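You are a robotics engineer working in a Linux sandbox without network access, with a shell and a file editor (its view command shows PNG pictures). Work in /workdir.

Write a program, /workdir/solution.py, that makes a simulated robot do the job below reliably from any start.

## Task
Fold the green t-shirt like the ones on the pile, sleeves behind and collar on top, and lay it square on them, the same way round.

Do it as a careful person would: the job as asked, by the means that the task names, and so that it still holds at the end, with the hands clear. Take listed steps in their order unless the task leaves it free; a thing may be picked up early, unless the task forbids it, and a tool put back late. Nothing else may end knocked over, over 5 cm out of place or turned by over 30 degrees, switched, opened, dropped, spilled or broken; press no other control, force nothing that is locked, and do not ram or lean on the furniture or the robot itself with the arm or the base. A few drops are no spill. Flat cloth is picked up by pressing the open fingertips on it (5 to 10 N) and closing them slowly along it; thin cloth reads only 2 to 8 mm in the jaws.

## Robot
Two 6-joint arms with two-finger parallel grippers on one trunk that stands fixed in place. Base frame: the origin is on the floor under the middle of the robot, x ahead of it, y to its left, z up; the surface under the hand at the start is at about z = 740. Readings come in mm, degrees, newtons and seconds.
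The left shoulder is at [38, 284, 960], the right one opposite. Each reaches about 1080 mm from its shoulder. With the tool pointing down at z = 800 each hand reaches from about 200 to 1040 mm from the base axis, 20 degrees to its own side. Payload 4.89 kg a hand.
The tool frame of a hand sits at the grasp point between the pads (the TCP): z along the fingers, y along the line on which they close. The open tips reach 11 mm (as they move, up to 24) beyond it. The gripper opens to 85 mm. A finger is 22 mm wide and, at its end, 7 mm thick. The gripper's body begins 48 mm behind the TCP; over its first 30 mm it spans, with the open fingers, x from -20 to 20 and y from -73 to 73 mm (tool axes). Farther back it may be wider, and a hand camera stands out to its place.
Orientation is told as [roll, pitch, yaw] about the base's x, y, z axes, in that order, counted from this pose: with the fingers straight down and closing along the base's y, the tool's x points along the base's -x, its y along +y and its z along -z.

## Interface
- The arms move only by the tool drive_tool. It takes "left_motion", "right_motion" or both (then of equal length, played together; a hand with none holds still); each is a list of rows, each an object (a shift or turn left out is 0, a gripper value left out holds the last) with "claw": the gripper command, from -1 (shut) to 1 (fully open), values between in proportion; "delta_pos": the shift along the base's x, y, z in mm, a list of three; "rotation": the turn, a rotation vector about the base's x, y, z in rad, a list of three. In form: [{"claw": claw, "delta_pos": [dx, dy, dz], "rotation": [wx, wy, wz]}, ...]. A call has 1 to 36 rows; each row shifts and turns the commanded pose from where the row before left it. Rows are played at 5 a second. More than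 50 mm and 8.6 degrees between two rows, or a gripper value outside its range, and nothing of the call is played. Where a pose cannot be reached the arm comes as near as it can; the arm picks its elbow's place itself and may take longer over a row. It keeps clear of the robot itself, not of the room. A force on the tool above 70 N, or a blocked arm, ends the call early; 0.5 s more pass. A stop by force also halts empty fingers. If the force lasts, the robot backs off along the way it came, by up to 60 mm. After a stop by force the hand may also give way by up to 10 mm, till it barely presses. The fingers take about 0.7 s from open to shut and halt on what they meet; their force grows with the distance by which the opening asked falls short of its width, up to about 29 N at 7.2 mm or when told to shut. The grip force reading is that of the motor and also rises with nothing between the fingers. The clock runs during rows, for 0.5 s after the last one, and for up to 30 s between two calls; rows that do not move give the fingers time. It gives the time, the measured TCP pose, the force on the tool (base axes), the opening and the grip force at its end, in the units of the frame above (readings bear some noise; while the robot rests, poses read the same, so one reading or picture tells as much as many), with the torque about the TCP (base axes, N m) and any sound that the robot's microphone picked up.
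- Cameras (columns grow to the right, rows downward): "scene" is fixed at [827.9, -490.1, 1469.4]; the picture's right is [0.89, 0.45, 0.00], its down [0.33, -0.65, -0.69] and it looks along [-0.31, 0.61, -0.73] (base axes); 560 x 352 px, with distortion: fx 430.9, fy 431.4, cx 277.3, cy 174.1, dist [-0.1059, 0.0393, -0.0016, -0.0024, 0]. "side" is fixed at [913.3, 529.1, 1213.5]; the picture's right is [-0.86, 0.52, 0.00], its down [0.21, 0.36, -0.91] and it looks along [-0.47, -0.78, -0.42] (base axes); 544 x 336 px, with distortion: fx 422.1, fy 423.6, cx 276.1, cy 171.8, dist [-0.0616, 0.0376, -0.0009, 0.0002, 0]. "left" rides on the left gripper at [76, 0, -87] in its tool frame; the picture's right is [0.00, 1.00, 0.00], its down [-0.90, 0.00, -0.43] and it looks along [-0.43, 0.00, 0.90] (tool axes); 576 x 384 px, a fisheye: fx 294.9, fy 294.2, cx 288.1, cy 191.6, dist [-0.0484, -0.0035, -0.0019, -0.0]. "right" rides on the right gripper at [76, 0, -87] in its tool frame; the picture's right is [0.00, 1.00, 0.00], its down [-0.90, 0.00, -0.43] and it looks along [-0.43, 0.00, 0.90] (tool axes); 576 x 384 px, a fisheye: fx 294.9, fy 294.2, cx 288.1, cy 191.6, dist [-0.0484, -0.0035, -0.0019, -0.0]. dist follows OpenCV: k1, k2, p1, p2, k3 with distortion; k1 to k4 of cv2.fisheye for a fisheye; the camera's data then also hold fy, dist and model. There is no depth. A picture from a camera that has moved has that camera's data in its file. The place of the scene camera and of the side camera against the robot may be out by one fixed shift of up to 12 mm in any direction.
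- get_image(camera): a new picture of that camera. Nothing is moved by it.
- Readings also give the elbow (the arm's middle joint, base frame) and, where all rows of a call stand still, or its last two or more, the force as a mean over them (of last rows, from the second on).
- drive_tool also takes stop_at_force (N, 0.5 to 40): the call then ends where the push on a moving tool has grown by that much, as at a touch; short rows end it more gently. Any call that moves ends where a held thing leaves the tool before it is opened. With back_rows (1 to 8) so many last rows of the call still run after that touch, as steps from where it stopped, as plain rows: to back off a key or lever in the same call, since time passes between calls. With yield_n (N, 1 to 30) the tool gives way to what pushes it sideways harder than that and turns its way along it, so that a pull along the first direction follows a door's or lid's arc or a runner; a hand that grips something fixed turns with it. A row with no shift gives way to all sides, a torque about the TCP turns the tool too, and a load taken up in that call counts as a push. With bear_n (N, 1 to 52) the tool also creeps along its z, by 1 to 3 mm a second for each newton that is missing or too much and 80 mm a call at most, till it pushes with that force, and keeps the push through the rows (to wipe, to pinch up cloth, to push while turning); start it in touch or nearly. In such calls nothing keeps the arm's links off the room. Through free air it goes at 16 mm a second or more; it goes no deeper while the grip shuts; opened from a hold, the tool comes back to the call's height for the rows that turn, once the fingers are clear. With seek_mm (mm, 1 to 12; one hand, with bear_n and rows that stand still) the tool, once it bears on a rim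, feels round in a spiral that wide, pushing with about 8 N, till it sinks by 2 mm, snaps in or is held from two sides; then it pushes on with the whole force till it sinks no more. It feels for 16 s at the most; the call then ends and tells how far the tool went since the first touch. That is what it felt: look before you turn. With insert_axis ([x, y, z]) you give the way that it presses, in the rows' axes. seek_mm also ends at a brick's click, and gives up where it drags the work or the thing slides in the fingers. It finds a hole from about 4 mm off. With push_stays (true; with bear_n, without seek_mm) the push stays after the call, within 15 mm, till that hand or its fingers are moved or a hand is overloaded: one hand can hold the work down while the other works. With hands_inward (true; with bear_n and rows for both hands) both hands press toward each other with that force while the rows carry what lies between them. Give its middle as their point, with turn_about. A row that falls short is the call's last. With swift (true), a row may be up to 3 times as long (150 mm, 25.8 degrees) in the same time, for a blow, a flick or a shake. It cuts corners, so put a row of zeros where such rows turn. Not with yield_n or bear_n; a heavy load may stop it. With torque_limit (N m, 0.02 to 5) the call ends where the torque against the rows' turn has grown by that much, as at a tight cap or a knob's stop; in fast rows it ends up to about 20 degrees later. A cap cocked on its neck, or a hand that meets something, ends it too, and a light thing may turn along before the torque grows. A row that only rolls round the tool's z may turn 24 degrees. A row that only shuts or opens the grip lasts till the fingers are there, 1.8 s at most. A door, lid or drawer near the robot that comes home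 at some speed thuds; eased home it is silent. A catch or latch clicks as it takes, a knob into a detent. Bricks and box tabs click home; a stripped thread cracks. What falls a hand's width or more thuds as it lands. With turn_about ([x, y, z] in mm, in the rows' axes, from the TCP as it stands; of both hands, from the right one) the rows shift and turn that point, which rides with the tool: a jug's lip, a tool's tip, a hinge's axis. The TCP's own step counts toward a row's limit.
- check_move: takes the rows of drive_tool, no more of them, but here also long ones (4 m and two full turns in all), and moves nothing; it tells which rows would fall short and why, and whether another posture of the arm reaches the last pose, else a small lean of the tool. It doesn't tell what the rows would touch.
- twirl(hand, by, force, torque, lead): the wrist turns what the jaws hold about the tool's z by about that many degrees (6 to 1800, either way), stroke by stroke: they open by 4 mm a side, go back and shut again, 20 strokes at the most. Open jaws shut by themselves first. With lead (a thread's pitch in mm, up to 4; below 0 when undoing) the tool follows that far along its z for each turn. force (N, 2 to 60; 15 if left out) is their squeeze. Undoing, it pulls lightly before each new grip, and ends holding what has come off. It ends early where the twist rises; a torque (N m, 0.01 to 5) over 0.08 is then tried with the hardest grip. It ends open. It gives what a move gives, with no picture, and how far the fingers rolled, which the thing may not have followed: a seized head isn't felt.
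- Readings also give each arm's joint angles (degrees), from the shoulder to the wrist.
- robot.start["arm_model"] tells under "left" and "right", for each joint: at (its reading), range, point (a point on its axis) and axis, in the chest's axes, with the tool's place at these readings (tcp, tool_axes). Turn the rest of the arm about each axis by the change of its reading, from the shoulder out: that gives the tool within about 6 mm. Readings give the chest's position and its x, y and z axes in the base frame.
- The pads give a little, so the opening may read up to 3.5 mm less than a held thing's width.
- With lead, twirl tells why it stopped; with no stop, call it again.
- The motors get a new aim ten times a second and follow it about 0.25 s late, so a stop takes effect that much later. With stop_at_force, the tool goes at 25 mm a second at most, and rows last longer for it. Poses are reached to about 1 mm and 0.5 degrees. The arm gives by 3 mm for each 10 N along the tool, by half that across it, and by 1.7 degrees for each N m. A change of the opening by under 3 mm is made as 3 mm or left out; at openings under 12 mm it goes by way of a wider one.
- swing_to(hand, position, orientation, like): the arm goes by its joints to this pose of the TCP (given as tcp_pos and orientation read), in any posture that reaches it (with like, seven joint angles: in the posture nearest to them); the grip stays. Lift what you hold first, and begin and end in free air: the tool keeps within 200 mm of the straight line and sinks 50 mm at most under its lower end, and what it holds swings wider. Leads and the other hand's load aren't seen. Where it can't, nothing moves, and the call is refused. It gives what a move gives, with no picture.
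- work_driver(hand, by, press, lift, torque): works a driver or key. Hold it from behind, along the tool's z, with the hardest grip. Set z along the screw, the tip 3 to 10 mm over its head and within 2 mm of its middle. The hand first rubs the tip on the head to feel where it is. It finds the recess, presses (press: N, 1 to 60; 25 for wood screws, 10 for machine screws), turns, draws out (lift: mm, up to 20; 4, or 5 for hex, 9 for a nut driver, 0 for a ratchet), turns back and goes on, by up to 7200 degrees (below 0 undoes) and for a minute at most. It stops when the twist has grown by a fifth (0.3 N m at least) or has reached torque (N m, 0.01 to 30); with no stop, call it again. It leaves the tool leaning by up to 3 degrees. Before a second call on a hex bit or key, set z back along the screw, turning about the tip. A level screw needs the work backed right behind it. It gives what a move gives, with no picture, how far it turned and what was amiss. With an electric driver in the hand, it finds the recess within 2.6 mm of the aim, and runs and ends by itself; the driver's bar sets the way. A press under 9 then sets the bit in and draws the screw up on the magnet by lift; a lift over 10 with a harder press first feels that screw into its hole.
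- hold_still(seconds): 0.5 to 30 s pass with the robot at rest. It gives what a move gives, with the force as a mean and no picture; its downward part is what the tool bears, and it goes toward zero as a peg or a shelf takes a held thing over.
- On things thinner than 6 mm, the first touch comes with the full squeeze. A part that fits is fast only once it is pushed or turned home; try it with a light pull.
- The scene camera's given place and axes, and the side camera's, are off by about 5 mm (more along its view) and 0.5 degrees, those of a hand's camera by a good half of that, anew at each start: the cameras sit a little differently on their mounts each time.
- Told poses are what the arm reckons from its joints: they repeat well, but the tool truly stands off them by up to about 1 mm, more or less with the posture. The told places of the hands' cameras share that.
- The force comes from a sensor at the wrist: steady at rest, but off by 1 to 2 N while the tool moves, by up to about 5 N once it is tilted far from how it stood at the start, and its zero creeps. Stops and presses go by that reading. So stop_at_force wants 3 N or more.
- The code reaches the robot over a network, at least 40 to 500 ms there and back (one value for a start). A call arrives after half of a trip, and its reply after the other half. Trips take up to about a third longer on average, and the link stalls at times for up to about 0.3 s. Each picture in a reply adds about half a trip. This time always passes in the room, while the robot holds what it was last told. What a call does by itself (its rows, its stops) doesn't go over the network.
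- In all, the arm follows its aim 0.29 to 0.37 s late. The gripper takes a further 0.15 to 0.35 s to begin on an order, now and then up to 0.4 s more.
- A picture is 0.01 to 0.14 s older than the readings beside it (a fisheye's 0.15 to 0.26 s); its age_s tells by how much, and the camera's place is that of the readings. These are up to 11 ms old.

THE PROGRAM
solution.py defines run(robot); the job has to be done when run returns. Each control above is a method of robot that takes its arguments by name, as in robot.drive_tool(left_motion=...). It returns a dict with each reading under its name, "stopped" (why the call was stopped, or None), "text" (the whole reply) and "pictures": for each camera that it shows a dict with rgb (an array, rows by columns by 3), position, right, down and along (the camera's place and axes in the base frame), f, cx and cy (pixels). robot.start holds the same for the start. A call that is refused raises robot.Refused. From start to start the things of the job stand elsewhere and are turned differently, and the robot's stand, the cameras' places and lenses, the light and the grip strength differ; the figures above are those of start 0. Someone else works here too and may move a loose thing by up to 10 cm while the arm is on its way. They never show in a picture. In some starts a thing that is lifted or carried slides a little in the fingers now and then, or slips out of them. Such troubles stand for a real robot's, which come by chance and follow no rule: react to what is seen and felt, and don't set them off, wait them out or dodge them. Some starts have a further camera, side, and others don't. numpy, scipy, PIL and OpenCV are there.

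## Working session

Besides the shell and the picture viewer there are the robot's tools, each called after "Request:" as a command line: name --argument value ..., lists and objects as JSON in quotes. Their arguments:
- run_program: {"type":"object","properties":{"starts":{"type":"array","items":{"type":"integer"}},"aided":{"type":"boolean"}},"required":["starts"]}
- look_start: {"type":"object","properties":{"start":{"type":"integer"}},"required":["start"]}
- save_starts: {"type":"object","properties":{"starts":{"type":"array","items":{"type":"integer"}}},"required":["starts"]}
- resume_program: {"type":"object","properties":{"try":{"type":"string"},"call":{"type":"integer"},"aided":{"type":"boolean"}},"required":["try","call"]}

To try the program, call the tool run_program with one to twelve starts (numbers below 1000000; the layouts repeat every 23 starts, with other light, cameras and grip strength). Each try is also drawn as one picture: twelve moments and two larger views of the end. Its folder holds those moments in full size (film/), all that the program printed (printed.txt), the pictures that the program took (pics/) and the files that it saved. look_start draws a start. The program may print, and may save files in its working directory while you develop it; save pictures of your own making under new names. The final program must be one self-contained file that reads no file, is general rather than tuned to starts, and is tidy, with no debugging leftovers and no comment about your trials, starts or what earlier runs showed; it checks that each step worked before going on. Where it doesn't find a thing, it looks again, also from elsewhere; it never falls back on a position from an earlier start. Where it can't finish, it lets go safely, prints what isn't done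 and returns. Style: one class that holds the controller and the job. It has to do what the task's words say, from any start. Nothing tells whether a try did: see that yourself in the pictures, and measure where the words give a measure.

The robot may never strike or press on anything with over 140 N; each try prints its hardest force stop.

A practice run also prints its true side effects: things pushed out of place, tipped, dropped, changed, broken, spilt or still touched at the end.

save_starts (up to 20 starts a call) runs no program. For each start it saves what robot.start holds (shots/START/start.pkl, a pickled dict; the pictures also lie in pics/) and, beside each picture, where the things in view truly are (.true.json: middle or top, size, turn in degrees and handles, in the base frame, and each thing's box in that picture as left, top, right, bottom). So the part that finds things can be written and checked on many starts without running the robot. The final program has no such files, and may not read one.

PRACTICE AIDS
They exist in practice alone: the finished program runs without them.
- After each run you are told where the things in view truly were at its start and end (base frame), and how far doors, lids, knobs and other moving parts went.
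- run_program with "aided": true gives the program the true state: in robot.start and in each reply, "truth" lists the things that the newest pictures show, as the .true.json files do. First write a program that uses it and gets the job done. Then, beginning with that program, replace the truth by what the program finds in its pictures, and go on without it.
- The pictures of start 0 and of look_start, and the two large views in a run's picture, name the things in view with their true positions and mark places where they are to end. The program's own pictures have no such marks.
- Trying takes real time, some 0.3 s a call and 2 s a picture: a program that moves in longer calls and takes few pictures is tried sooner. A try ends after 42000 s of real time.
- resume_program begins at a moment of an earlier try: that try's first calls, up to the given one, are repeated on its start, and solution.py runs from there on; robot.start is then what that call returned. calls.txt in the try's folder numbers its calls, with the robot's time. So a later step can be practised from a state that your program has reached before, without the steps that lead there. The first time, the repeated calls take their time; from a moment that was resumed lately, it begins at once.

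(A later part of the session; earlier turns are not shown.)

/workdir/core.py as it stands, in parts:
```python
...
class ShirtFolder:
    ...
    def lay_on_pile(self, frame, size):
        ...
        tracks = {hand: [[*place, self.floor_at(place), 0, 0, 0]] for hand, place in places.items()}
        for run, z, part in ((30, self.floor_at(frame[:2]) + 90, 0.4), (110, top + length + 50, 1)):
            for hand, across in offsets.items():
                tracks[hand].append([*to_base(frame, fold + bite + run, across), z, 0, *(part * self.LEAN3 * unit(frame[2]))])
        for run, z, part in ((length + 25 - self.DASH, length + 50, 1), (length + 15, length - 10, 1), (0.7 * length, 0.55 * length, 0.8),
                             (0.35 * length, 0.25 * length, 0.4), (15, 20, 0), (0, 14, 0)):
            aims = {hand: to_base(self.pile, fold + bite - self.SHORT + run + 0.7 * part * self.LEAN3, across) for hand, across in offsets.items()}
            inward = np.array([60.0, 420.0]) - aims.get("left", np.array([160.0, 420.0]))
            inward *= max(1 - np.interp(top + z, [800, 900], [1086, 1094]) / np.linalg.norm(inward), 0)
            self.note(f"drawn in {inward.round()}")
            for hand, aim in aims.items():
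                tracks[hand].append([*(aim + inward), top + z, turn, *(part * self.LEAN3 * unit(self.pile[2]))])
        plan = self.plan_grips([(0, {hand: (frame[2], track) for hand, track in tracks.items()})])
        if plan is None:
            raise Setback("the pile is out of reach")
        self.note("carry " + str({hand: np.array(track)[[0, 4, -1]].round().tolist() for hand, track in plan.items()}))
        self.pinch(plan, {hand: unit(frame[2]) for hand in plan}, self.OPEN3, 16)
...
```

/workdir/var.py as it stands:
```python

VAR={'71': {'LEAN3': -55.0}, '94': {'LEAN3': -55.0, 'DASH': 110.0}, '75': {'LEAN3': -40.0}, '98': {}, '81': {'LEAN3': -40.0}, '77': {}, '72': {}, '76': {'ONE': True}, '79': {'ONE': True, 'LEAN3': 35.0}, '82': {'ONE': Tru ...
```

```bash
cd /workdir && cat dev.py && cat mockall.sh && cat mock.py
```

```text
import time, json, traceback, os
class Dev(ShirtFolder):
    def __init__(s, robot):
        super().__init__(robot); s.t0=time.time(); s.k=0; s.truth={t['name']:t for t in robot.start.get('truth',[])}
    def note(s,text,mask=None,**kw):
        open('log.txt','a').write(f"[{s.state['t']:.0f}s w{time.time()-s.t0:.0f}] {text}\n")
    def snap(s,hand):
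        r=s.robot.get_image(camera=hand)
        for t in r.get('truth',[]) or []: s.truth[t['name']]=t
        return {**r['pictures'][hand],'opening':s.state[f'{hand}_finger_gap']}
    def extra(s,*cams):
        for c in cams:
            if c in s.robot.start['pictures']: s.robot.get_image(camera=c)
    def before_release(s,hands):
        s.note('gaps %s %s'%(s.state['left_finger_gap'],s.state['right_finger_gap']))
        s.extra('scene','side')
    def dump(s,tag,mask,pts=(),h=TABLE+3,pictures=None):
        pictures=pictures or s.pictures
        views=[top_view(p,h) for p in pictures];w=sum(t for _,t in views)
        im=(sum(c*t[...,None] for c,t in views)/np.maximum(w,1e-12)[...,None]).astype('u1')
        s.k+=1;g=s.truth.get('green t-shirt',{})
        np.savez_compressed(f'v{s.k:02d}_{tag}.npz',im=im,mask=mask,pts=np.array(pts),truth=json.dumps(s.truth),table=[s.near,s.far,s.left_edge],pile=np.r_[s.pile,s.pile_size,s.pile_top])
        s.note(f"view {s.k} {tag} area {mask.sum()*4/1e3:.0f} T {g.get('own_corners')} neck {g.get('neck')} top {g.get('top_z')} open {g.get('lies_open')}")
    def job(s):
        s.survey()
        s.note('true pile %s'%s.truth.get('folded red t-shirt'))
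        v=VAR.get(os.getcwd().split('start')[-1].split('/')[-1],{});s.note('VAR %s'%v);s.__dict__.update(v)
        c=GRID[s.cloth(TABLE+25)].mean(0);h=12;ok=False;held=None;final=False
        for attempt in range(5):
            s.look(c,330 if attempt==0 else 430,130 if attempt==0 else 160);mask=s.cloth(TABLE+h)
            frame=fit_shape(mask,s.shape(),range(0,360,6),held);mis=s.misfits(mask,frame);pr=s.print_area();places,hem=s.pick_grips(mask,frame,final)
            s.dump('u',mask,list(places)+list(to_base(frame,*s.shape().T)),TABLE+h);s.note(f'fit {frame.round()} mis {mis.round()} print {pr:.0f} hem {hem}')
            if pr<600 and (mis<[30,18,22]).all() and abs(wrap(frame[2]-180))<15: ok=True;break
            if attempt==4: break
            try: end=s.spread(mask,places,hem,pr>600,h);h=3;c=to_base(end,-200.);final=bool(end[2]==0);held=None if hem else end
            except Setback as e:
                s.note('SETBACK %s | %s'%(e,s.state['stopped']));s.let_go(HANDS,40);c=(s.pose('left')+s.pose('right'))[:2]/2
        if not ok: return
        folded=();f0=frame;frame=s.through_collar(mask,frame);s.note(f'collar turn {frame[2]-f0[2]}')
        for side in (1,-1):
            s.fold_side(mask,frame,side);folded+=(side,)
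            s.look(to_base(frame,220.),400,130);mask=s.cloth(TABLE+8)
            frame=fit_shape(mask,s.shape(folded),frame[2]+np.arange(-12,13,3));s.dump('side',mask,to_base(frame,*s.shape(folded).T),TABLE+8)
            s.note(f'fit {frame.round()} mis {s.misfits(mask,frame,folded).round()}')
        for k in range(2):
            if not s.tuck_in(mask,frame): break
            s.look(to_base(frame,220.),400,130);mask=s.cloth(TABLE+8)
            frame=fit_shape(mask,s.shape(folded),frame[2]+np.arange(-12,13,3));s.dump('tuck',mask,to_base(frame,*s.shape(folded).T),TABLE+8)
        pf=s.fold_half(mask,frame)
        s.stack(pf)
    def stack(s,pf):
        pics=s.look_at_pile(s.pile[:2]);s.find_pile(pics)
        s.look(pf[:2],330,110);mask=hull_of(s.cloth(TABLE+16))
        pf,size=box_of(mask,pf[2]);s.dump('packet',mask,corners_of(pf,size),TABLE+16);s.note(f'packet {pf.round()} {size.round()}')
        s.extra('scene','side')
        s.lay_on_pile(pf,size)
        pics=s.look_at_pile(s.pile[:2]);h=s.pile_top+12;mask=hull_of(s.cloth(h,pics));s.dump('done',mask,corners_of(s.pile,s.pile_size+11),h,pics)
        f,size=box_of(mask,s.pile[2]);line=to_frame(s.pile,outline_of(mask))
        s.note(f'final off {to_frame(s.pile,f[:2]).round()} turn {f[2]-s.pile[2]:.1f} size {size.round()} extent {line.min(0).round()} {line.max(0).round()}');s.note('true pile %s'%s.truth.get('folded red t-shirt'))
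        s.extra('scene','side')
def run(robot):
    d=Dev(robot)
    try: d.job()
    except Exception as e:
        d.note(traceback.format_exc()+d.state['text']);print('EXC',str(e)[:100])
#!/bin/bash
# mockall.sh layouts... : runs the mock on two cores
printf '%s\n' "$@" | OMP_NUM_THREADS=1 OPENBLAS_NUM_THREADS=1 xargs -P 2 -n 1 python3 /workdir/mock.py 2>&1
import sys,json,pickle,os,time,importlib.util,numpy as np,cv2
from scipy.spatial.transform import Rotation as Rot
spec=importlib.util.spec_from_file_location('sol','/workdir/solution.py');S=importlib.util.module_from_spec(spec);spec.loader.exec_module(S)
ST=json.load(open('/workdir/tmp/stands.json'))
HALF=S.ShirtFolder.HALF*304
def full(h): return np.vstack([h,(h*[1,-1])[::-1]])
class Refused(Exception): pass
class Mock:
    Refused=Refused
    def __init__(s,n,flip=False):
        s.S=ST[str(n)];s.start=pickle.load(open(f'/workdir/shots/{n}/start.pkl','rb'));s.st={k:v for k,v in s.start.items() if k!='pictures'}
        s.p={h:np.array(s.st[h+'_tcp_pos']) for h in S.HANDS};s.R={h:Rot.identity() for h in S.HANDS};s.gap={h:85.2 for h in S.HANDS}
        s.t=0;s.stage=0;s.c=np.array(s.S['heap']);a=np.linspace(0,6.28,20);s.poly=S.to_base(np.r_[s.c,-55.],np.cos(a)*130,np.sin(a)*85);s.hem=[s.c,s.c]
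        s.start['truth']=s.truth();s.flip=flip;s.minroom=999;s.minslack=999;s.calls=0
        cam=s.start['pictures']['left'];r,c=np.indices((384,576));u=(c-cam['cx'])/cam['f'];v=(r-cam['cy'])/cam['fy'];d=np.hypot(u,v)+1e-9;t=d.copy()
        for _ in range(8): t=d/np.polyval([*cam['dist'][3::-1],1],t*t)
        t=np.minimum(t,1.5);s.rays=np.dstack([u/d*np.sin(t),v/d*np.sin(t),np.cos(t)]);s.cam=cam;s.white=False;s.cz=742
    def truth(s):
        return [dict(name='folded red t-shirt',centre=[*s.S['pile'],771]),dict(name='green t-shirt',own_corners=[[*s.hem[0],741],[*s.hem[1],741],[0,0,0],[0,0,0]])]
    def reply(s):
        o=dict(t=s.t,stopped=None,text='',pictures={},truth=s.truth())
        d=np.linalg.norm(s.p['left']-s.p['right']);T=max(0,d-272)*.2*(s.gap['left']<5 and s.gap['right']<5 and s.stage<2)
        for h in S.HANDS:
            o[h+'_tcp_pos']=s.p[h].round(1).tolist();o[h+'_orientation']=s.R[h].as_euler('xyz',degrees=True).round(1).tolist();o[h+'_finger_gap']=s.gap[h]
            o[h+'_wrist_force']=(-S.SIDE[h]*T*(s.p['left']-s.p['right'])/d).tolist();o[h+'_grasp_force']=0
        return o
    def pose(s,h):
        f=S.ShirtFolder.__new__(S.ShirtFolder);f.state=s.reply();return S.ShirtFolder.pose(f,h)
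    def drive_tool(s,left_motion=None,right_motion=None,**kw):
        M={h:m for h,m in(('left',left_motion),('right',right_motion)) if m};n={len(m) for m in M.values()};assert len(n)==1;n=n.pop();assert 1<=n<=36
        json.dumps([M,kw]);s.calls+=1;rel=[]
        for i in range(n):
            for h,m in M.items():
                dp=np.array(m[i].get('delta_pos',[0,0,0]),float);dr=np.array(m[i].get('rotation',[0,0,0]),float)
                assert np.linalg.norm(dp)<=50 and np.degrees(np.linalg.norm(dr))<=8.6,(dp,dr)
                s.p[h]=s.p[h]+dp;s.R[h]=Rot.from_rotvec(dr)*s.R[h]
                if 'claw' in m[i]:
                    g=(m[i]['claw']+1)*42.6;assert -1<=m[i]['claw']<=1
                    if s.gap[h]<5 and g>10 and 'bear_n' not in kw: rel.append(h)
                    s.gap[h]=max(g,3)
            (a,r,sa),(b,_,sb)=[S.arm_balls(h,s.pose(h)) for h in S.HANDS];room=S.room_between(a,b,r)[0]
            if room<5 and room<s.minroom-3: print('   !! room',round(room),s.pose('left').round(),s.pose('right').round())
            if min(sa,sb)<-14 and min(sa,sb)<s.minslack-5: print('   !! slack',sa,sb,s.pose('left').round(),s.pose('right').round())
            s.minroom=min(s.minroom,room);s.minslack=min(s.minslack,sa[0],sb[0])
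        s.t+=n*.2+.8
        if s.stage<2 and len(M)==2 and s.gap['left']<5 and s.gap['right']<5 and s.p['left'][2]<800 and 'bear_n' not in kw and not rel:
            L,R=s.pose('left')[:2],s.pose('right')[:2];m=(L+R)/2;line=S.heading(L-R)
            if abs(S.wrap(line-90))>45:
                k=1 if abs(line)>90 else -1;s.f=np.r_[S.to_base(np.r_[m,90],-330,-15*k),90+20*k];q=S.to_base(s.f,*full(HALF).T);q[:,1]=np.minimum(q[:,1],m[1]+10);s.poly=q;s.white=(k<0)!=s.flip;s.stage=0
            else: s.f=np.r_[m+(15,0),180];s.poly=S.to_base(s.f,*full(HALF).T);s.white=False;s.stage=1
        if rel: s.released(rel)
        return s.reply()
    def released(s,hs):
        p=s.pose(hs[0])[:2]
        if s.stage==0:
            s.stage=1
        elif s.stage==1: s.stage=2
        elif s.stage in(2,3):
            s.part=getattr(s,'part',0)+len(hs)
            if s.part>=2:
                s.part=0;q=S.to_frame(s.f,s.poly);k=np.sign(S.to_frame(s.f,p)[1]) if len(hs)==2 and 0 else (1 if s.stage==2 else -1)
                q[:,1]=k*np.minimum(k*q[:,1],90);s.poly=S.to_base(s.f,*q.T);s.stage+=1
        elif s.stage==4:
            s.part+=len(hs)
            if s.part<2 and len(hs)<2: return
            q=S.to_frame(s.f,s.poly)
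            if S.to_frame(s.f,p)[0]<200: q=q[q[:,0]>100];q=np.vstack([[(203,90)],q,[(203,-90)]]);q[:,0]=406-q[:,0]
            else: q[:,0]=np.maximum(q[:,0],196)
            s.poly=S.to_base(s.f,*q.T);s.stage=5
        elif s.stage==5 and 'right' in hs:
            s.poly=S.to_base(np.r_[s.S['pile'],s.S['yaw']],*full(np.array([(-113,0),(-113,93),(90,93),(114,54),(97,28),(96,0.)])).T);s.cz=790;s.stage=6
    def get_image(s,camera):
        s.t+=.4;o=s.reply()
        if camera not in S.HANDS: return o
        A=s.R[camera].as_matrix()@np.diag([-1,1,-1]);pos=s.p[camera]+A@[76,0,-87];ax=[A@v for v in([0,1,0],[-.9026,0,-.4305],[-.4305,0,.9026])]
        d=s.rays@np.array(ax);im=np.full((384,576,3),60,'u1')
        def paint(poly,z,col):
            k=np.where(d[...,2]<-.01,(z-pos[2])/np.minimum(d[...,2],-.01),1e5);P=pos[:2]+d[...,:2]*k[...,None]
            m=np.zeros((1400,2400),'u1');cv2.fillPoly(m,[np.round(np.c_[poly[:,1]+1200,poly[:,0]]).astype('i4')],255)
            im[cv2.remap(m,(P[...,1]+1200).astype('f4'),P[...,0].astype('f4'),cv2.INTER_LINEAR)>127]=col
        n,l=s.S['near'],s.S['left'];paint(np.array([(n,l),(n+700,l),(n+700,-1190),(n,-1190)]),740,(220,170,110))
        paint(S.to_base(np.r_[s.S['pile'],s.S['yaw']],*full(np.array([(-109,0),(-109,88),(90,88),(109,54),(97,28),(96,0.)])).T),778,(190,70,65))
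        paint(s.poly,s.cz,(70,150,90))
        if s.white: paint(S.to_base(s.f,*full(np.array([(210,0),(210,25),(260,25),(260,0.)])).T),742,(240,240,240))
        o['pictures']={camera:{**s.cam,'rgb':im,'position':pos,'right':ax[0],'down':ax[1],'along':ax[2]}};return o
if __name__=='__main__':
    import shutil
    for a in sys.argv[1:]:
        D='/workdir/tmp/mock/'+a;shutil.rmtree(D,True);os.makedirs(D);os.chdir(D)
        m=Mock(int(a.rstrip('f'))%23,a.endswith('f'));t=time.time();S.run(m);print('RESULT',a,'stage',m.stage,'t',round(m.t),'calls',m.calls,'room',round(m.minroom),'slack',round(m.minslack),'cpu',round(time.time()-t))
```

```bash
cd /workdir && sed -i 's/np.interp(top + z, \[800, 900\], \[1086, 1094\])/np.interp(top + z, [800, 900, 970, 1020], [1086, 1094, 1094, 1086])/' core.py && cat core.py dev.py var.py > solution.py && ./mockall.sh 94 71 75 98 && grep -h "drawn in\|carry\|Setback" tmp/mock/94/log.txt tmp/mock/71/log.txt
```

```text
RESULT 94 stage 6 t 175 calls 59 room 25 slack 1 cpu 25
RESULT 71 stage 6 t 174 calls 58 room 25 slack 1 cpu 26
RESULT 75 stage 6 t 173 calls 58 room 23 slack -3 cpu 26
RESULT 98 stage 6 t 173 calls 58 room 23 slack -3 cpu 26
[140s w22] drawn in [-9. 11.]
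[140s w22] drawn in [-60.  66.]
[140s w22] drawn in [-25.  30.]
[140s w22] drawn in [-2.  3.]
[140s w22] drawn in [-0.  0.]
[140s w22] drawn in [-0.  0.]
[140s w24] carry {'left': [[717.0, 71.0, 740.0, -90.0, -0.0, -0.0], [795.0, -390.0, 960.0, -105.0, -44.0, 44.0], [702.0, -416.0, 802.0, -105.0, -32.0, 32.0]], 'right': [[717.0, -71.0, 740.0, 90.0, 0.0, 0.0], [759.0, -527.0, 960.0, 75.0, -53.0, 14.0], [666.0, -553.0, 802.0, 75.0, 0.0, 0.0]]}
[140s w23] drawn in [-71.  78.]
[140s w23] drawn in [-60.  66.]
[140s w23] drawn in [-25.  30.]
[140s w23] drawn in [-2.  3.]
[140s w23] drawn in [-0.  0.]
[140s w23] drawn in [-0.  0.]
[140s w24] carry {'left': [[717.0, 71.0, 740.0, -90.0, -0.0, -0.0], [795.0, -390.0, 960.0, -105.0, -44.0, 44.0], [702.0, -416.0, 802.0, -105.0, -32.0, 32.0]], 'right': [[717.0, -71.0, 740.0, 90.0, 0.0, 0.0], [759.0, -527.0, 960.0, 75.0, -53.0, 14.0], [666.0, -553.0, 802.0, 75.0, 0.0, 0.0]]}
```

```bash
cd /workdir && cp solution.py tmp/sol_009.py && cp core.py tmp/core_009.py
```

```text
(no output)
```

Request:
run_program --starts '[71,72,75,76,77,79,81,82,84,91,94,98]' --aided true

```text
start 71: the program ran to its end; ended at 168 s after 92 calls; force stops 0; side effects: none; picture: runs/009_start71/film.png
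truly, at the start (base frame, mm): green t-shirt middle [771.0, -96.0, 766.0], its own corners (two of the hem, then the upper outer ends) [[790.0, -100.0, 741.0], [748.0, -48.0, 741.0], [721.0, -15.0, 745.0], [847.0, -159.0, 741.0]], the middle of its top edge [755.0, 18.0, 741.0], 24% lying open; folded red t-shirt middle [764.0, -506.0, 771.0], turned -105.0 degrees; folded blue t-shirt middle [773.0, -506.0, 750.0], turned -107.0 degrees
truly, at the end (base frame, mm): green t-shirt middle [706.0, -276.0, 747.0], its own corners (two of the hem, then the upper outer ends) [[921.0, -114.0, 754.0], [921.0, -421.0, 756.0], [616.0, -486.0, 745.0], [582.0, -87.0, 752.0]], the middle of its top edge [513.0, -283.0, 742.0], 89% lying open
truly, parts that move: white cake box lid flap turns from 90 (shut) to 0 (open) degrees: 0 at the start, 0 to 0 on the way, 0 at the end

start 72: the program ran to its end; ended at 108 s after 66 calls; force stops 0; side effects: none; picture: runs/009_start72/film.png
truly, at the start (base frame, mm): green t-shirt middle [757.0, 242.0, 766.0], its own corners (two of the hem, then the upper outer ends) [[775.0, 236.0, 741.0], [740.0, 293.0, 741.0], [718.0, 329.0, 745.0], [825.0, 170.0, 741.0]], the middle of its top edge [755.0, 357.0, 741.0], 24% lying open; folded red t-shirt middle [804.0, -118.0, 771.0], turned -83.0 degrees; folded blue t-shirt middle [816.0, -109.0, 750.0], turned -86.0 degrees
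truly, at the end (base frame, mm): green t-shirt middle [738.0, 213.0, 746.0], its own corners (two of the hem, then the upper outer ends) [[953.0, 341.0, 755.0], [928.0, 174.0, 747.0], [611.0, 176.0, 746.0], [617.0, 416.0, 745.0]], the middle of its top edge [541.0, 180.0, 742.0], 76% lying open
truly, parts that move: white cake box lid flap turns from 90 (shut) to 0 (open) degrees: 0 at the start, 0 to 0 on the way, 0 at the end; white cake box right lid wing turns from 90 (shut) to 0 (open) degrees: 0 at the start, 0 to 0 on the way, 0 at the end; white cake box lid turns from 90 (shut) to 0 (open) degrees: 0 at the start, 0 to 0 on the way, 0 at the end
EXC a hand did not get where it was sent

start 75: the program ran to its end; ended at 232 s after 116 calls; force stops 0; side effects: none; picture: runs/009_start75/film.png
truly, at the start (base frame, mm): green t-shirt middle [737.0, -37.0, 766.0], its own corners (two of the hem, then the upper outer ends) [[754.0, -44.0, 741.0], [722.0, 14.0, 741.0], [701.0, 51.0, 745.0], [801.0, -112.0, 741.0]], the middle of its top edge [740.0, 78.0, 741.0], 24% lying open; folded red t-shirt middle [808.0, -502.0, 771.0], turned -64.0 degrees; folded blue t-shirt middle [815.0, -497.0, 750.0], turned -67.0 degrees
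truly, at the end (base frame, mm): green t-shirt middle [797.0, -477.0, 793.0], its own corners (two of the hem, then the upper outer ends) [[814.0, -331.0, 742.0], [896.0, -491.0, 789.0], [777.0, -622.0, 792.0], [750.0, -372.0, 753.0]], the middle of its top edge [890.0, -461.0, 787.0], 31% lying open; folded red t-shirt middle [808.0, -503.0, 771.0], turned -64.0 degrees; folded blue t-shirt middle [815.0, -497.0, 750.0], turned -67.0 degrees
truly, parts that move: white cake box lid flap turns from 90 (shut) to 0 (open) degrees: 0 at the start, 0 to 0 on the way, 0 at the end; white cake box right lid wing turns from 90 (shut) to 0 (open) degrees: 0 at the start, 0 to 0 on the way, 0 at the end; white cake box lid turns from 90 (shut) to 0 (open) degrees: 0 at the start, 0 to 0 on the way, 0 at the end; white cake box left lid wing turns from 90 (shut) to 0 (open) degrees: 0 at the start, 0 to 0 on the way, 0 at the end; white cake box left back ear turns from 90 (shut) to 0 (open) degrees: 0 at the start, 0 to 0 on the way, 0 at the end

start 76: the program ran to its end; ended at 200 s after 115 calls; force stops 0; side effects: none; picture: runs/009_start76/film.png
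truly, at the start (base frame, mm): green t-shirt middle [780.0, -71.0, 766.0], its own corners (two of the hem, then the upper outer ends) [[794.0, -84.0, 741.0], [785.0, -18.0, 741.0], [779.0, 24.0, 745.0], [812.0, -165.0, 741.0]], the middle of its top edge [825.0, 35.0, 741.0], 24% lying open; folded red t-shirt middle [722.0, -378.0, 771.0], turned -101.0 degrees; folded blue t-shirt middle [732.0, -380.0, 750.0], turned -103.0 degrees
truly, at the end (base frame, mm): green t-shirt middle [735.0, -380.0, 804.0], its own corners (two of the hem, then the upper outer ends) [[762.0, -313.0, 799.0], [754.0, -398.0, 793.0], [786.0, -454.0, 783.0], [701.0, -340.0, 802.0]], the middle of its top edge [823.0, -389.0, 814.0], 25% lying open; folded red t-shirt middle [722.0, -378.0, 771.0], turned -101.0 degrees; folded blue t-shirt middle [732.0, -380.0, 750.0], turned -103.0 degrees; white cake box lid flap middle [707.0, -709.0, 741.0], turned to 0.0 degrees (shut 90.0, open 0.0)
truly, parts that move: white cake box lid flap turns from 90 (shut) to 0 (open) degrees: 0 at the start, 0 to 0 on the way, 0 at the end

start 77: the program ran to its end; ended at 227 s after 117 calls; force stops 0; side effects: none; picture: runs/009_start77/film.png
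truly, at the start (base frame, mm): green t-shirt middle [707.0, 47.0, 766.0], its own corners (two of the hem, then the upper outer ends) [[721.0, 34.0, 741.0], [713.0, 101.0, 741.0], [707.0, 142.0, 745.0], [738.0, -46.0, 741.0]], the middle of its top edge [753.0, 153.0, 741.0], 24% lying open; folded red t-shirt middle [790.0, -412.0, 771.0], turned -77.0 degrees; folded blue t-shirt middle [800.0, -400.0, 750.0], turned -80.0 degrees
truly, at the end (base frame, mm): green t-shirt middle [781.0, -410.0, 797.0], its own corners (two of the hem, then the upper outer ends) [[872.0, -359.0, 794.0], [864.0, -426.0, 805.0], [829.0, -455.0, 791.0], [730.0, -366.0, 794.0]], the middle of its top edge [881.0, -370.0, 797.0], 26% lying open; folded red t-shirt middle [790.0, -412.0, 771.0], turned -77.0 degrees; folded blue t-shirt middle [800.0, -400.0, 750.0], turned -80.0 degrees
truly, parts that move: white cake box lid flap turns from 90 (shut) to 0 (open) degrees: 0 at the start, 0 to 0 on the way, 0 at the end; white cake box lid turns from 90 (shut) to 0 (open) degrees: 0 at the start, 0 to 0 on the way, 0 at the end; white cake box right lid wing turns from 90 (shut) to 0 (open) degrees: 0 at the start, 0 to 0 on the way, 0 at the end; white cake box left lid wing turns from 90 (shut) to 0 (open) degrees: 0 at the start, 0 to 0 on the way, 0 at the end; white cake box back wall turns from 90 (shut) to 0 (open) degrees: -0 at the start, -0 to -0 on the way, -0 at the end; white cake box right back ear turns from 90 (shut) to 0 (open) degrees: 0 at the start, 0 to 0 on the way, 0 at the end; white cake box left back ear turns from 90 (shut) to 0 (open) degrees: 0 at the start, 0 to 0 on the way, 0 at the end

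start 79: the program ran to its end; ended at 186 s after 116 calls; force stops 0; side effects: none; picture: runs/009_start79/film.png
truly, at the start (base frame, mm): green t-shirt middle [747.0, 74.0, 766.0], its own corners (two of the hem, then the upper outer ends) [[763.0, 64.0, 741.0], [740.0, 127.0, 741.0], [725.0, 166.0, 745.0], [799.0, -10.0, 741.0]], the middle of its top edge [767.0, 187.0, 741.0], 24% lying open; folded red t-shirt middle [642.0, -418.0, 771.0], turned -81.0 degrees; folded blue t-shirt middle [653.0, -407.0, 750.0], turned -84.0 degrees
truly, at the end (base frame, mm): green t-shirt middle [654.0, -417.0, 801.0], its own corners (two of the hem, then the upper outer ends) [[742.0, -391.0, 790.0], [686.0, -391.0, 783.0], [759.0, -486.0, 746.0], [656.0, -348.0, 792.0]], the middle of its top edge [734.0, -422.0, 784.0], 23% lying open; folded red t-shirt middle [642.0, -418.0, 771.0], turned -81.0 degrees; folded blue t-shirt middle [653.0, -407.0, 750.0], turned -84.0 degrees
truly, parts that move: white cake box lid flap turns from 90 (shut) to 0 (open) degrees: 0 at the start, 0 to 0 on the way, 0 at the end; white cake box left lid wing turns from 90 (shut) to 0 (open) degrees: 0 at the start, 0 to 0 on the way, 0 at the end; white cake box lid turns from 90 (shut) to 0 (open) degrees: 0 at the start, 0 to 0 on the way, 0 at the end; white cake box right lid wing turns from 90 (shut) to 0 (open) degrees: 0 at the start, 0 to 0 on the way, 0 at the end

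start 81: the program ran to its end; ended at 239 s after 115 calls; force stops 0; side effects: none; picture: runs/009_start81/film.png
truly, at the start (base frame, mm): green t-shirt middle [823.0, -26.0, 766.0], its own corners (two of the hem, then the upper outer ends) [[839.0, -37.0, 741.0], [820.0, 27.0, 741.0], [807.0, 67.0, 745.0], [869.0, -114.0, 741.0]], the middle of its top edge [851.0, 85.0, 741.0], 24% lying open
truly, at the end (base frame, mm): green t-shirt middle [810.0, -332.0, 803.0], its own corners (two of the hem, then the upper outer ends) [[894.0, -315.0, 787.0], [851.0, -368.0, 783.0], [820.0, -356.0, 796.0], [800.0, -279.0, 811.0]], the middle of its top edge [905.0, -366.0, 783.0], 25% lying open; folded red t-shirt middle [822.0, -339.0, 771.0], turned -116.0 degrees; folded blue t-shirt middle [831.0, -335.0, 750.0], turned -119.0 degrees
truly, parts that move: white cake box lid flap turns from 90 (shut) to 0 (open) degrees: 0 at the start, 0 to 0 on the way, 0 at the end; white cake box lid turns from 90 (shut) to 0 (open) degrees: 0 at the start, 0 to 0 on the way, 0 at the end; white cake box right lid wing turns from 90 (shut) to 0 (open) degrees: 0 at the start, 0 to 0 on the way, 0 at the end; white cake box left lid wing turns from 90 (shut) to 0 (open) degrees: 0 at the start, 0 to 0 on the way, 0 at the end

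start 82: the program ran to its end; ended at 213 s after 115 calls; force stops 0; side effects: none; picture: runs/009_start82/film.png
truly, at the start (base frame, mm): green t-shirt middle [746.0, -29.0, 766.0], its own corners (two of the hem, then the upper outer ends) [[765.0, -33.0, 741.0], [723.0, 19.0, 741.0], [697.0, 52.0, 745.0], [822.0, -93.0, 741.0]], the middle of its top edge [730.0, 85.0, 741.0], 24% lying open; folded red t-shirt middle [721.0, -354.0, 771.0], turned -115.0 degrees; folded blue t-shirt middle [730.0, -350.0, 750.0], turned -117.0 degrees
truly, at the end (base frame, mm): green t-shirt middle [728.0, -352.0, 802.0], its own corners (two of the hem, then the upper outer ends) [[823.0, -369.0, 795.0], [793.0, -366.0, 783.0], [798.0, -385.0, 818.0], [770.0, -293.0, 787.0]], the middle of its top edge [814.0, -399.0, 813.0], 23% lying open; folded red t-shirt middle [721.0, -354.0, 771.0], turned -115.0 degrees; folded blue t-shirt middle [730.0, -350.0, 750.0], turned -117.0 degrees
truly, parts that move: white cake box lid flap turns from 90 (shut) to 0 (open) degrees: 0 at the start, 0 to 0 on the way, 0 at the end

start 84: the program ran to its end; ended at 156 s after 85 calls; force stops 0; side effects: tee is still touched; picture: runs/009_start84/film.png
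truly, at the start (base frame, mm): green t-shirt middle [535.0, -119.0, 766.0], its own corners (two of the hem, then the upper outer ends) [[554.0, -124.0, 741.0], [513.0, -71.0, 741.0], [487.0, -37.0, 745.0], [610.0, -184.0, 741.0]], the middle of its top edge [521.0, -5.0, 741.0], 24% lying open; folded red t-shirt middle [488.0, -490.0, 771.0], turned -117.0 degrees; folded blue t-shirt middle [497.0, -486.0, 750.0], turned -119.0 degrees
truly, at the end (base frame, mm): green t-shirt middle [580.0, -17.0, 757.0], its own corners (two of the hem, then the upper outer ends) [[795.0, 6.0, 760.0], [793.0, -59.0, 762.0], [494.0, -67.0, 776.0], [466.0, 41.0, 762.0]], the middle of its top edge [431.0, -43.0, 784.0], 45% lying open; folded red t-shirt middle [488.0, -490.0, 771.0], turned -117.0 degrees; folded blue t-shirt middle [497.0, -486.0, 750.0], turned -119.0 degrees
truly, parts that move: white cake box lid flap turns from 90 (shut) to 0 (open) degrees: 0 at the start, 0 to 0 on the way, 0 at the end; white cake box lid turns from 90 (shut) to 0 (open) degrees: 0 at the start, 0 to 0 on the way, 0 at the end; white cake box left lid wing turns from 90 (shut) to 0 (open) degrees: 0 at the start, 0 to 0 on the way, 0 at the end; white cake box right lid wing turns from 90 (shut) to 0 (open) degrees: 0 at the start, 0 to 0 on the way, 0 at the end
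EXC a move ended early (stopped in row 4 (left hand): the held thing left the tool; the commanded pose i

start 91: the program ran to its end; ended at 185 s after 117 calls; force stops 0; side effects: none; picture: runs/009_start91/film.png
truly, at the start (base frame, mm): green t-shirt middle [481.0, -69.0, 766.0], its own corners (two of the hem, then the upper outer ends) [[497.0, -79.0, 741.0], [476.0, -16.0, 741.0], [462.0, 24.0, 745.0], [530.0, -155.0, 741.0]], the middle of its top edge [504.0, 43.0, 741.0], 24% lying open; folded red t-shirt middle [483.0, -488.0, 771.0], turned -121.0 degrees; folded blue t-shirt middle [491.0, -485.0, 750.0], turned -124.0 degrees
truly, at the end (base frame, mm): green t-shirt middle [500.0, -492.0, 795.0], its own corners (two of the hem, then the upper outer ends) [[570.0, -502.0, 783.0], [556.0, -572.0, 783.0], [545.0, -613.0, 763.0], [592.0, -415.0, 741.0]], the middle of its top edge [546.0, -581.0, 794.0], 29% lying open; folded red t-shirt middle [483.0, -488.0, 771.0], turned -121.0 degrees; folded blue t-shirt middle [491.0, -485.0, 750.0], turned -124.0 degrees; white cake box lid flap middle [407.0, -709.0, 741.0], turned to 0.0 degrees (shut 90.0, open 0.0); white cake box lid middle [407.0, -825.0, 741.0], turned to 0.0 degrees (shut 90.0, open 0.0); white cake box right lid wing middle [518.0, -822.0, 741.0], turned to 0.0 degrees (shut 90.0, open 0.0); white cake box left lid wing middle [296.0, -822.0, 741.0], turned to 0.0 degrees (shut 90.0, open 0.0)
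truly, parts that move: white cake box lid flap turns from 90 (shut) to 0 (open) degrees: 0 at the start, 0 to 0 on the way, 0 at the end; white cake box lid turns from 90 (shut) to 0 (open) degrees: 0 at the start, 0 to 0 on the way, 0 at the end; white cake box right lid wing turns from 90 (shut) to 0 (open) degrees: 0 at the start, 0 to 0 on the way, 0 at the end; white cake box left lid wing turns from 90 (shut) to 0 (open) degrees: 0 at the start, 0 to 0 on the way, 0 at the end

start 94: the program ran to its end; ended at 210 s after 116 calls; force stops 0; side effects: none; picture: runs/009_start94/film.png
truly, at the start (base frame, mm): green t-shirt middle [771.0, -96.0, 766.0], its own corners (two of the hem, then the upper outer ends) [[790.0, -100.0, 741.0], [748.0, -48.0, 741.0], [721.0, -15.0, 745.0], [847.0, -159.0, 741.0]], the middle of its top edge [755.0, 18.0, 741.0], 24% lying open; folded red t-shirt middle [764.0, -506.0, 771.0], turned -105.0 degrees; folded blue t-shirt middle [773.0, -506.0, 750.0], turned -107.0 degrees
truly, at the end (base frame, mm): green t-shirt middle [754.0, -487.0, 804.0], its own corners (two of the hem, then the upper outer ends) [[767.0, -457.0, 783.0], [737.0, -491.0, 783.0], [771.0, -538.0, 792.0], [789.0, -424.0, 809.0]], the middle of its top edge [808.0, -488.0, 783.0], 20% lying open; folded red t-shirt middle [764.0, -503.0, 771.0], turned -102.0 degrees; folded blue t-shirt middle [774.0, -505.0, 750.0], turned -105.0 degrees
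truly, parts that move: white cake box lid flap turns from 90 (shut) to 0 (open) degrees: 0 at the start, 0 to 0 on the way, 0 at the end; white cake box lid turns from 90 (shut) to 0 (open) degrees: 0 at the start, 0 to 0 on the way, 0 at the end; white cake box right lid wing turns from 90 (shut) to 0 (open) degrees: 0 at the start, 0 to 0 on the way, 0 at the end; white cake box left lid wing turns from 90 (shut) to 0 (open) degrees: 0 at the start, 0 to 0 on the way, 0 at the end

start 98: the program ran to its end; ended at 185 s after 103 calls; force stops 0; side effects: tee is still touched; picture: runs/009_start98/film.png
truly, at the start (base frame, mm): green t-shirt middle [737.0, -37.0, 766.0], its own corners (two of the hem, then the upper outer ends) [[754.0, -45.0, 741.0], [722.0, 14.0, 741.0], [701.0, 51.0, 745.0], [801.0, -113.0, 741.0]], the middle of its top edge [740.0, 78.0, 741.0], 24% lying open; folded red t-shirt middle [808.0, -503.0, 771.0], turned -64.0 degrees; folded blue t-shirt middle [815.0, -497.0, 750.0], turned -67.0 degrees
truly, at the end (base frame, mm): green t-shirt middle [853.0, -354.0, 922.0], its own corners (two of the hem, then the upper outer ends) [[816.0, -332.0, 864.0], [829.0, -365.0, 773.0], [867.0, -358.0, 749.0], [876.0, -307.0, 943.0]], the middle of its top edge [849.0, -325.0, 848.0], 11% lying open; folded red t-shirt middle [808.0, -503.0, 771.0], turned -64.0 degrees; folded blue t-shirt middle [815.0, -497.0, 750.0], turned -67.0 degrees
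truly, parts that move: white cake box lid flap turns from 90 (shut) to 0 (open) degrees: 0 at the start, 0 to 0 on the way, 0 at the end; white cake box right lid wing turns from 90 (shut) to 0 (open) degrees: 0 at the start, 0 to 0 on the way, 0 at the end; white cake box lid turns from 90 (shut) to 0 (open) degrees: 0 at the start, 0 to 0 on the way, 0 at the end; white cake box left lid wing turns from 90 (shut) to 0 (open) degrees: 0 at the start, 0 to 0 on the way, 0 at the end
EXC a move ended early (stopped in row 31 (right hand): the held thing left the tool; the commanded pose
```

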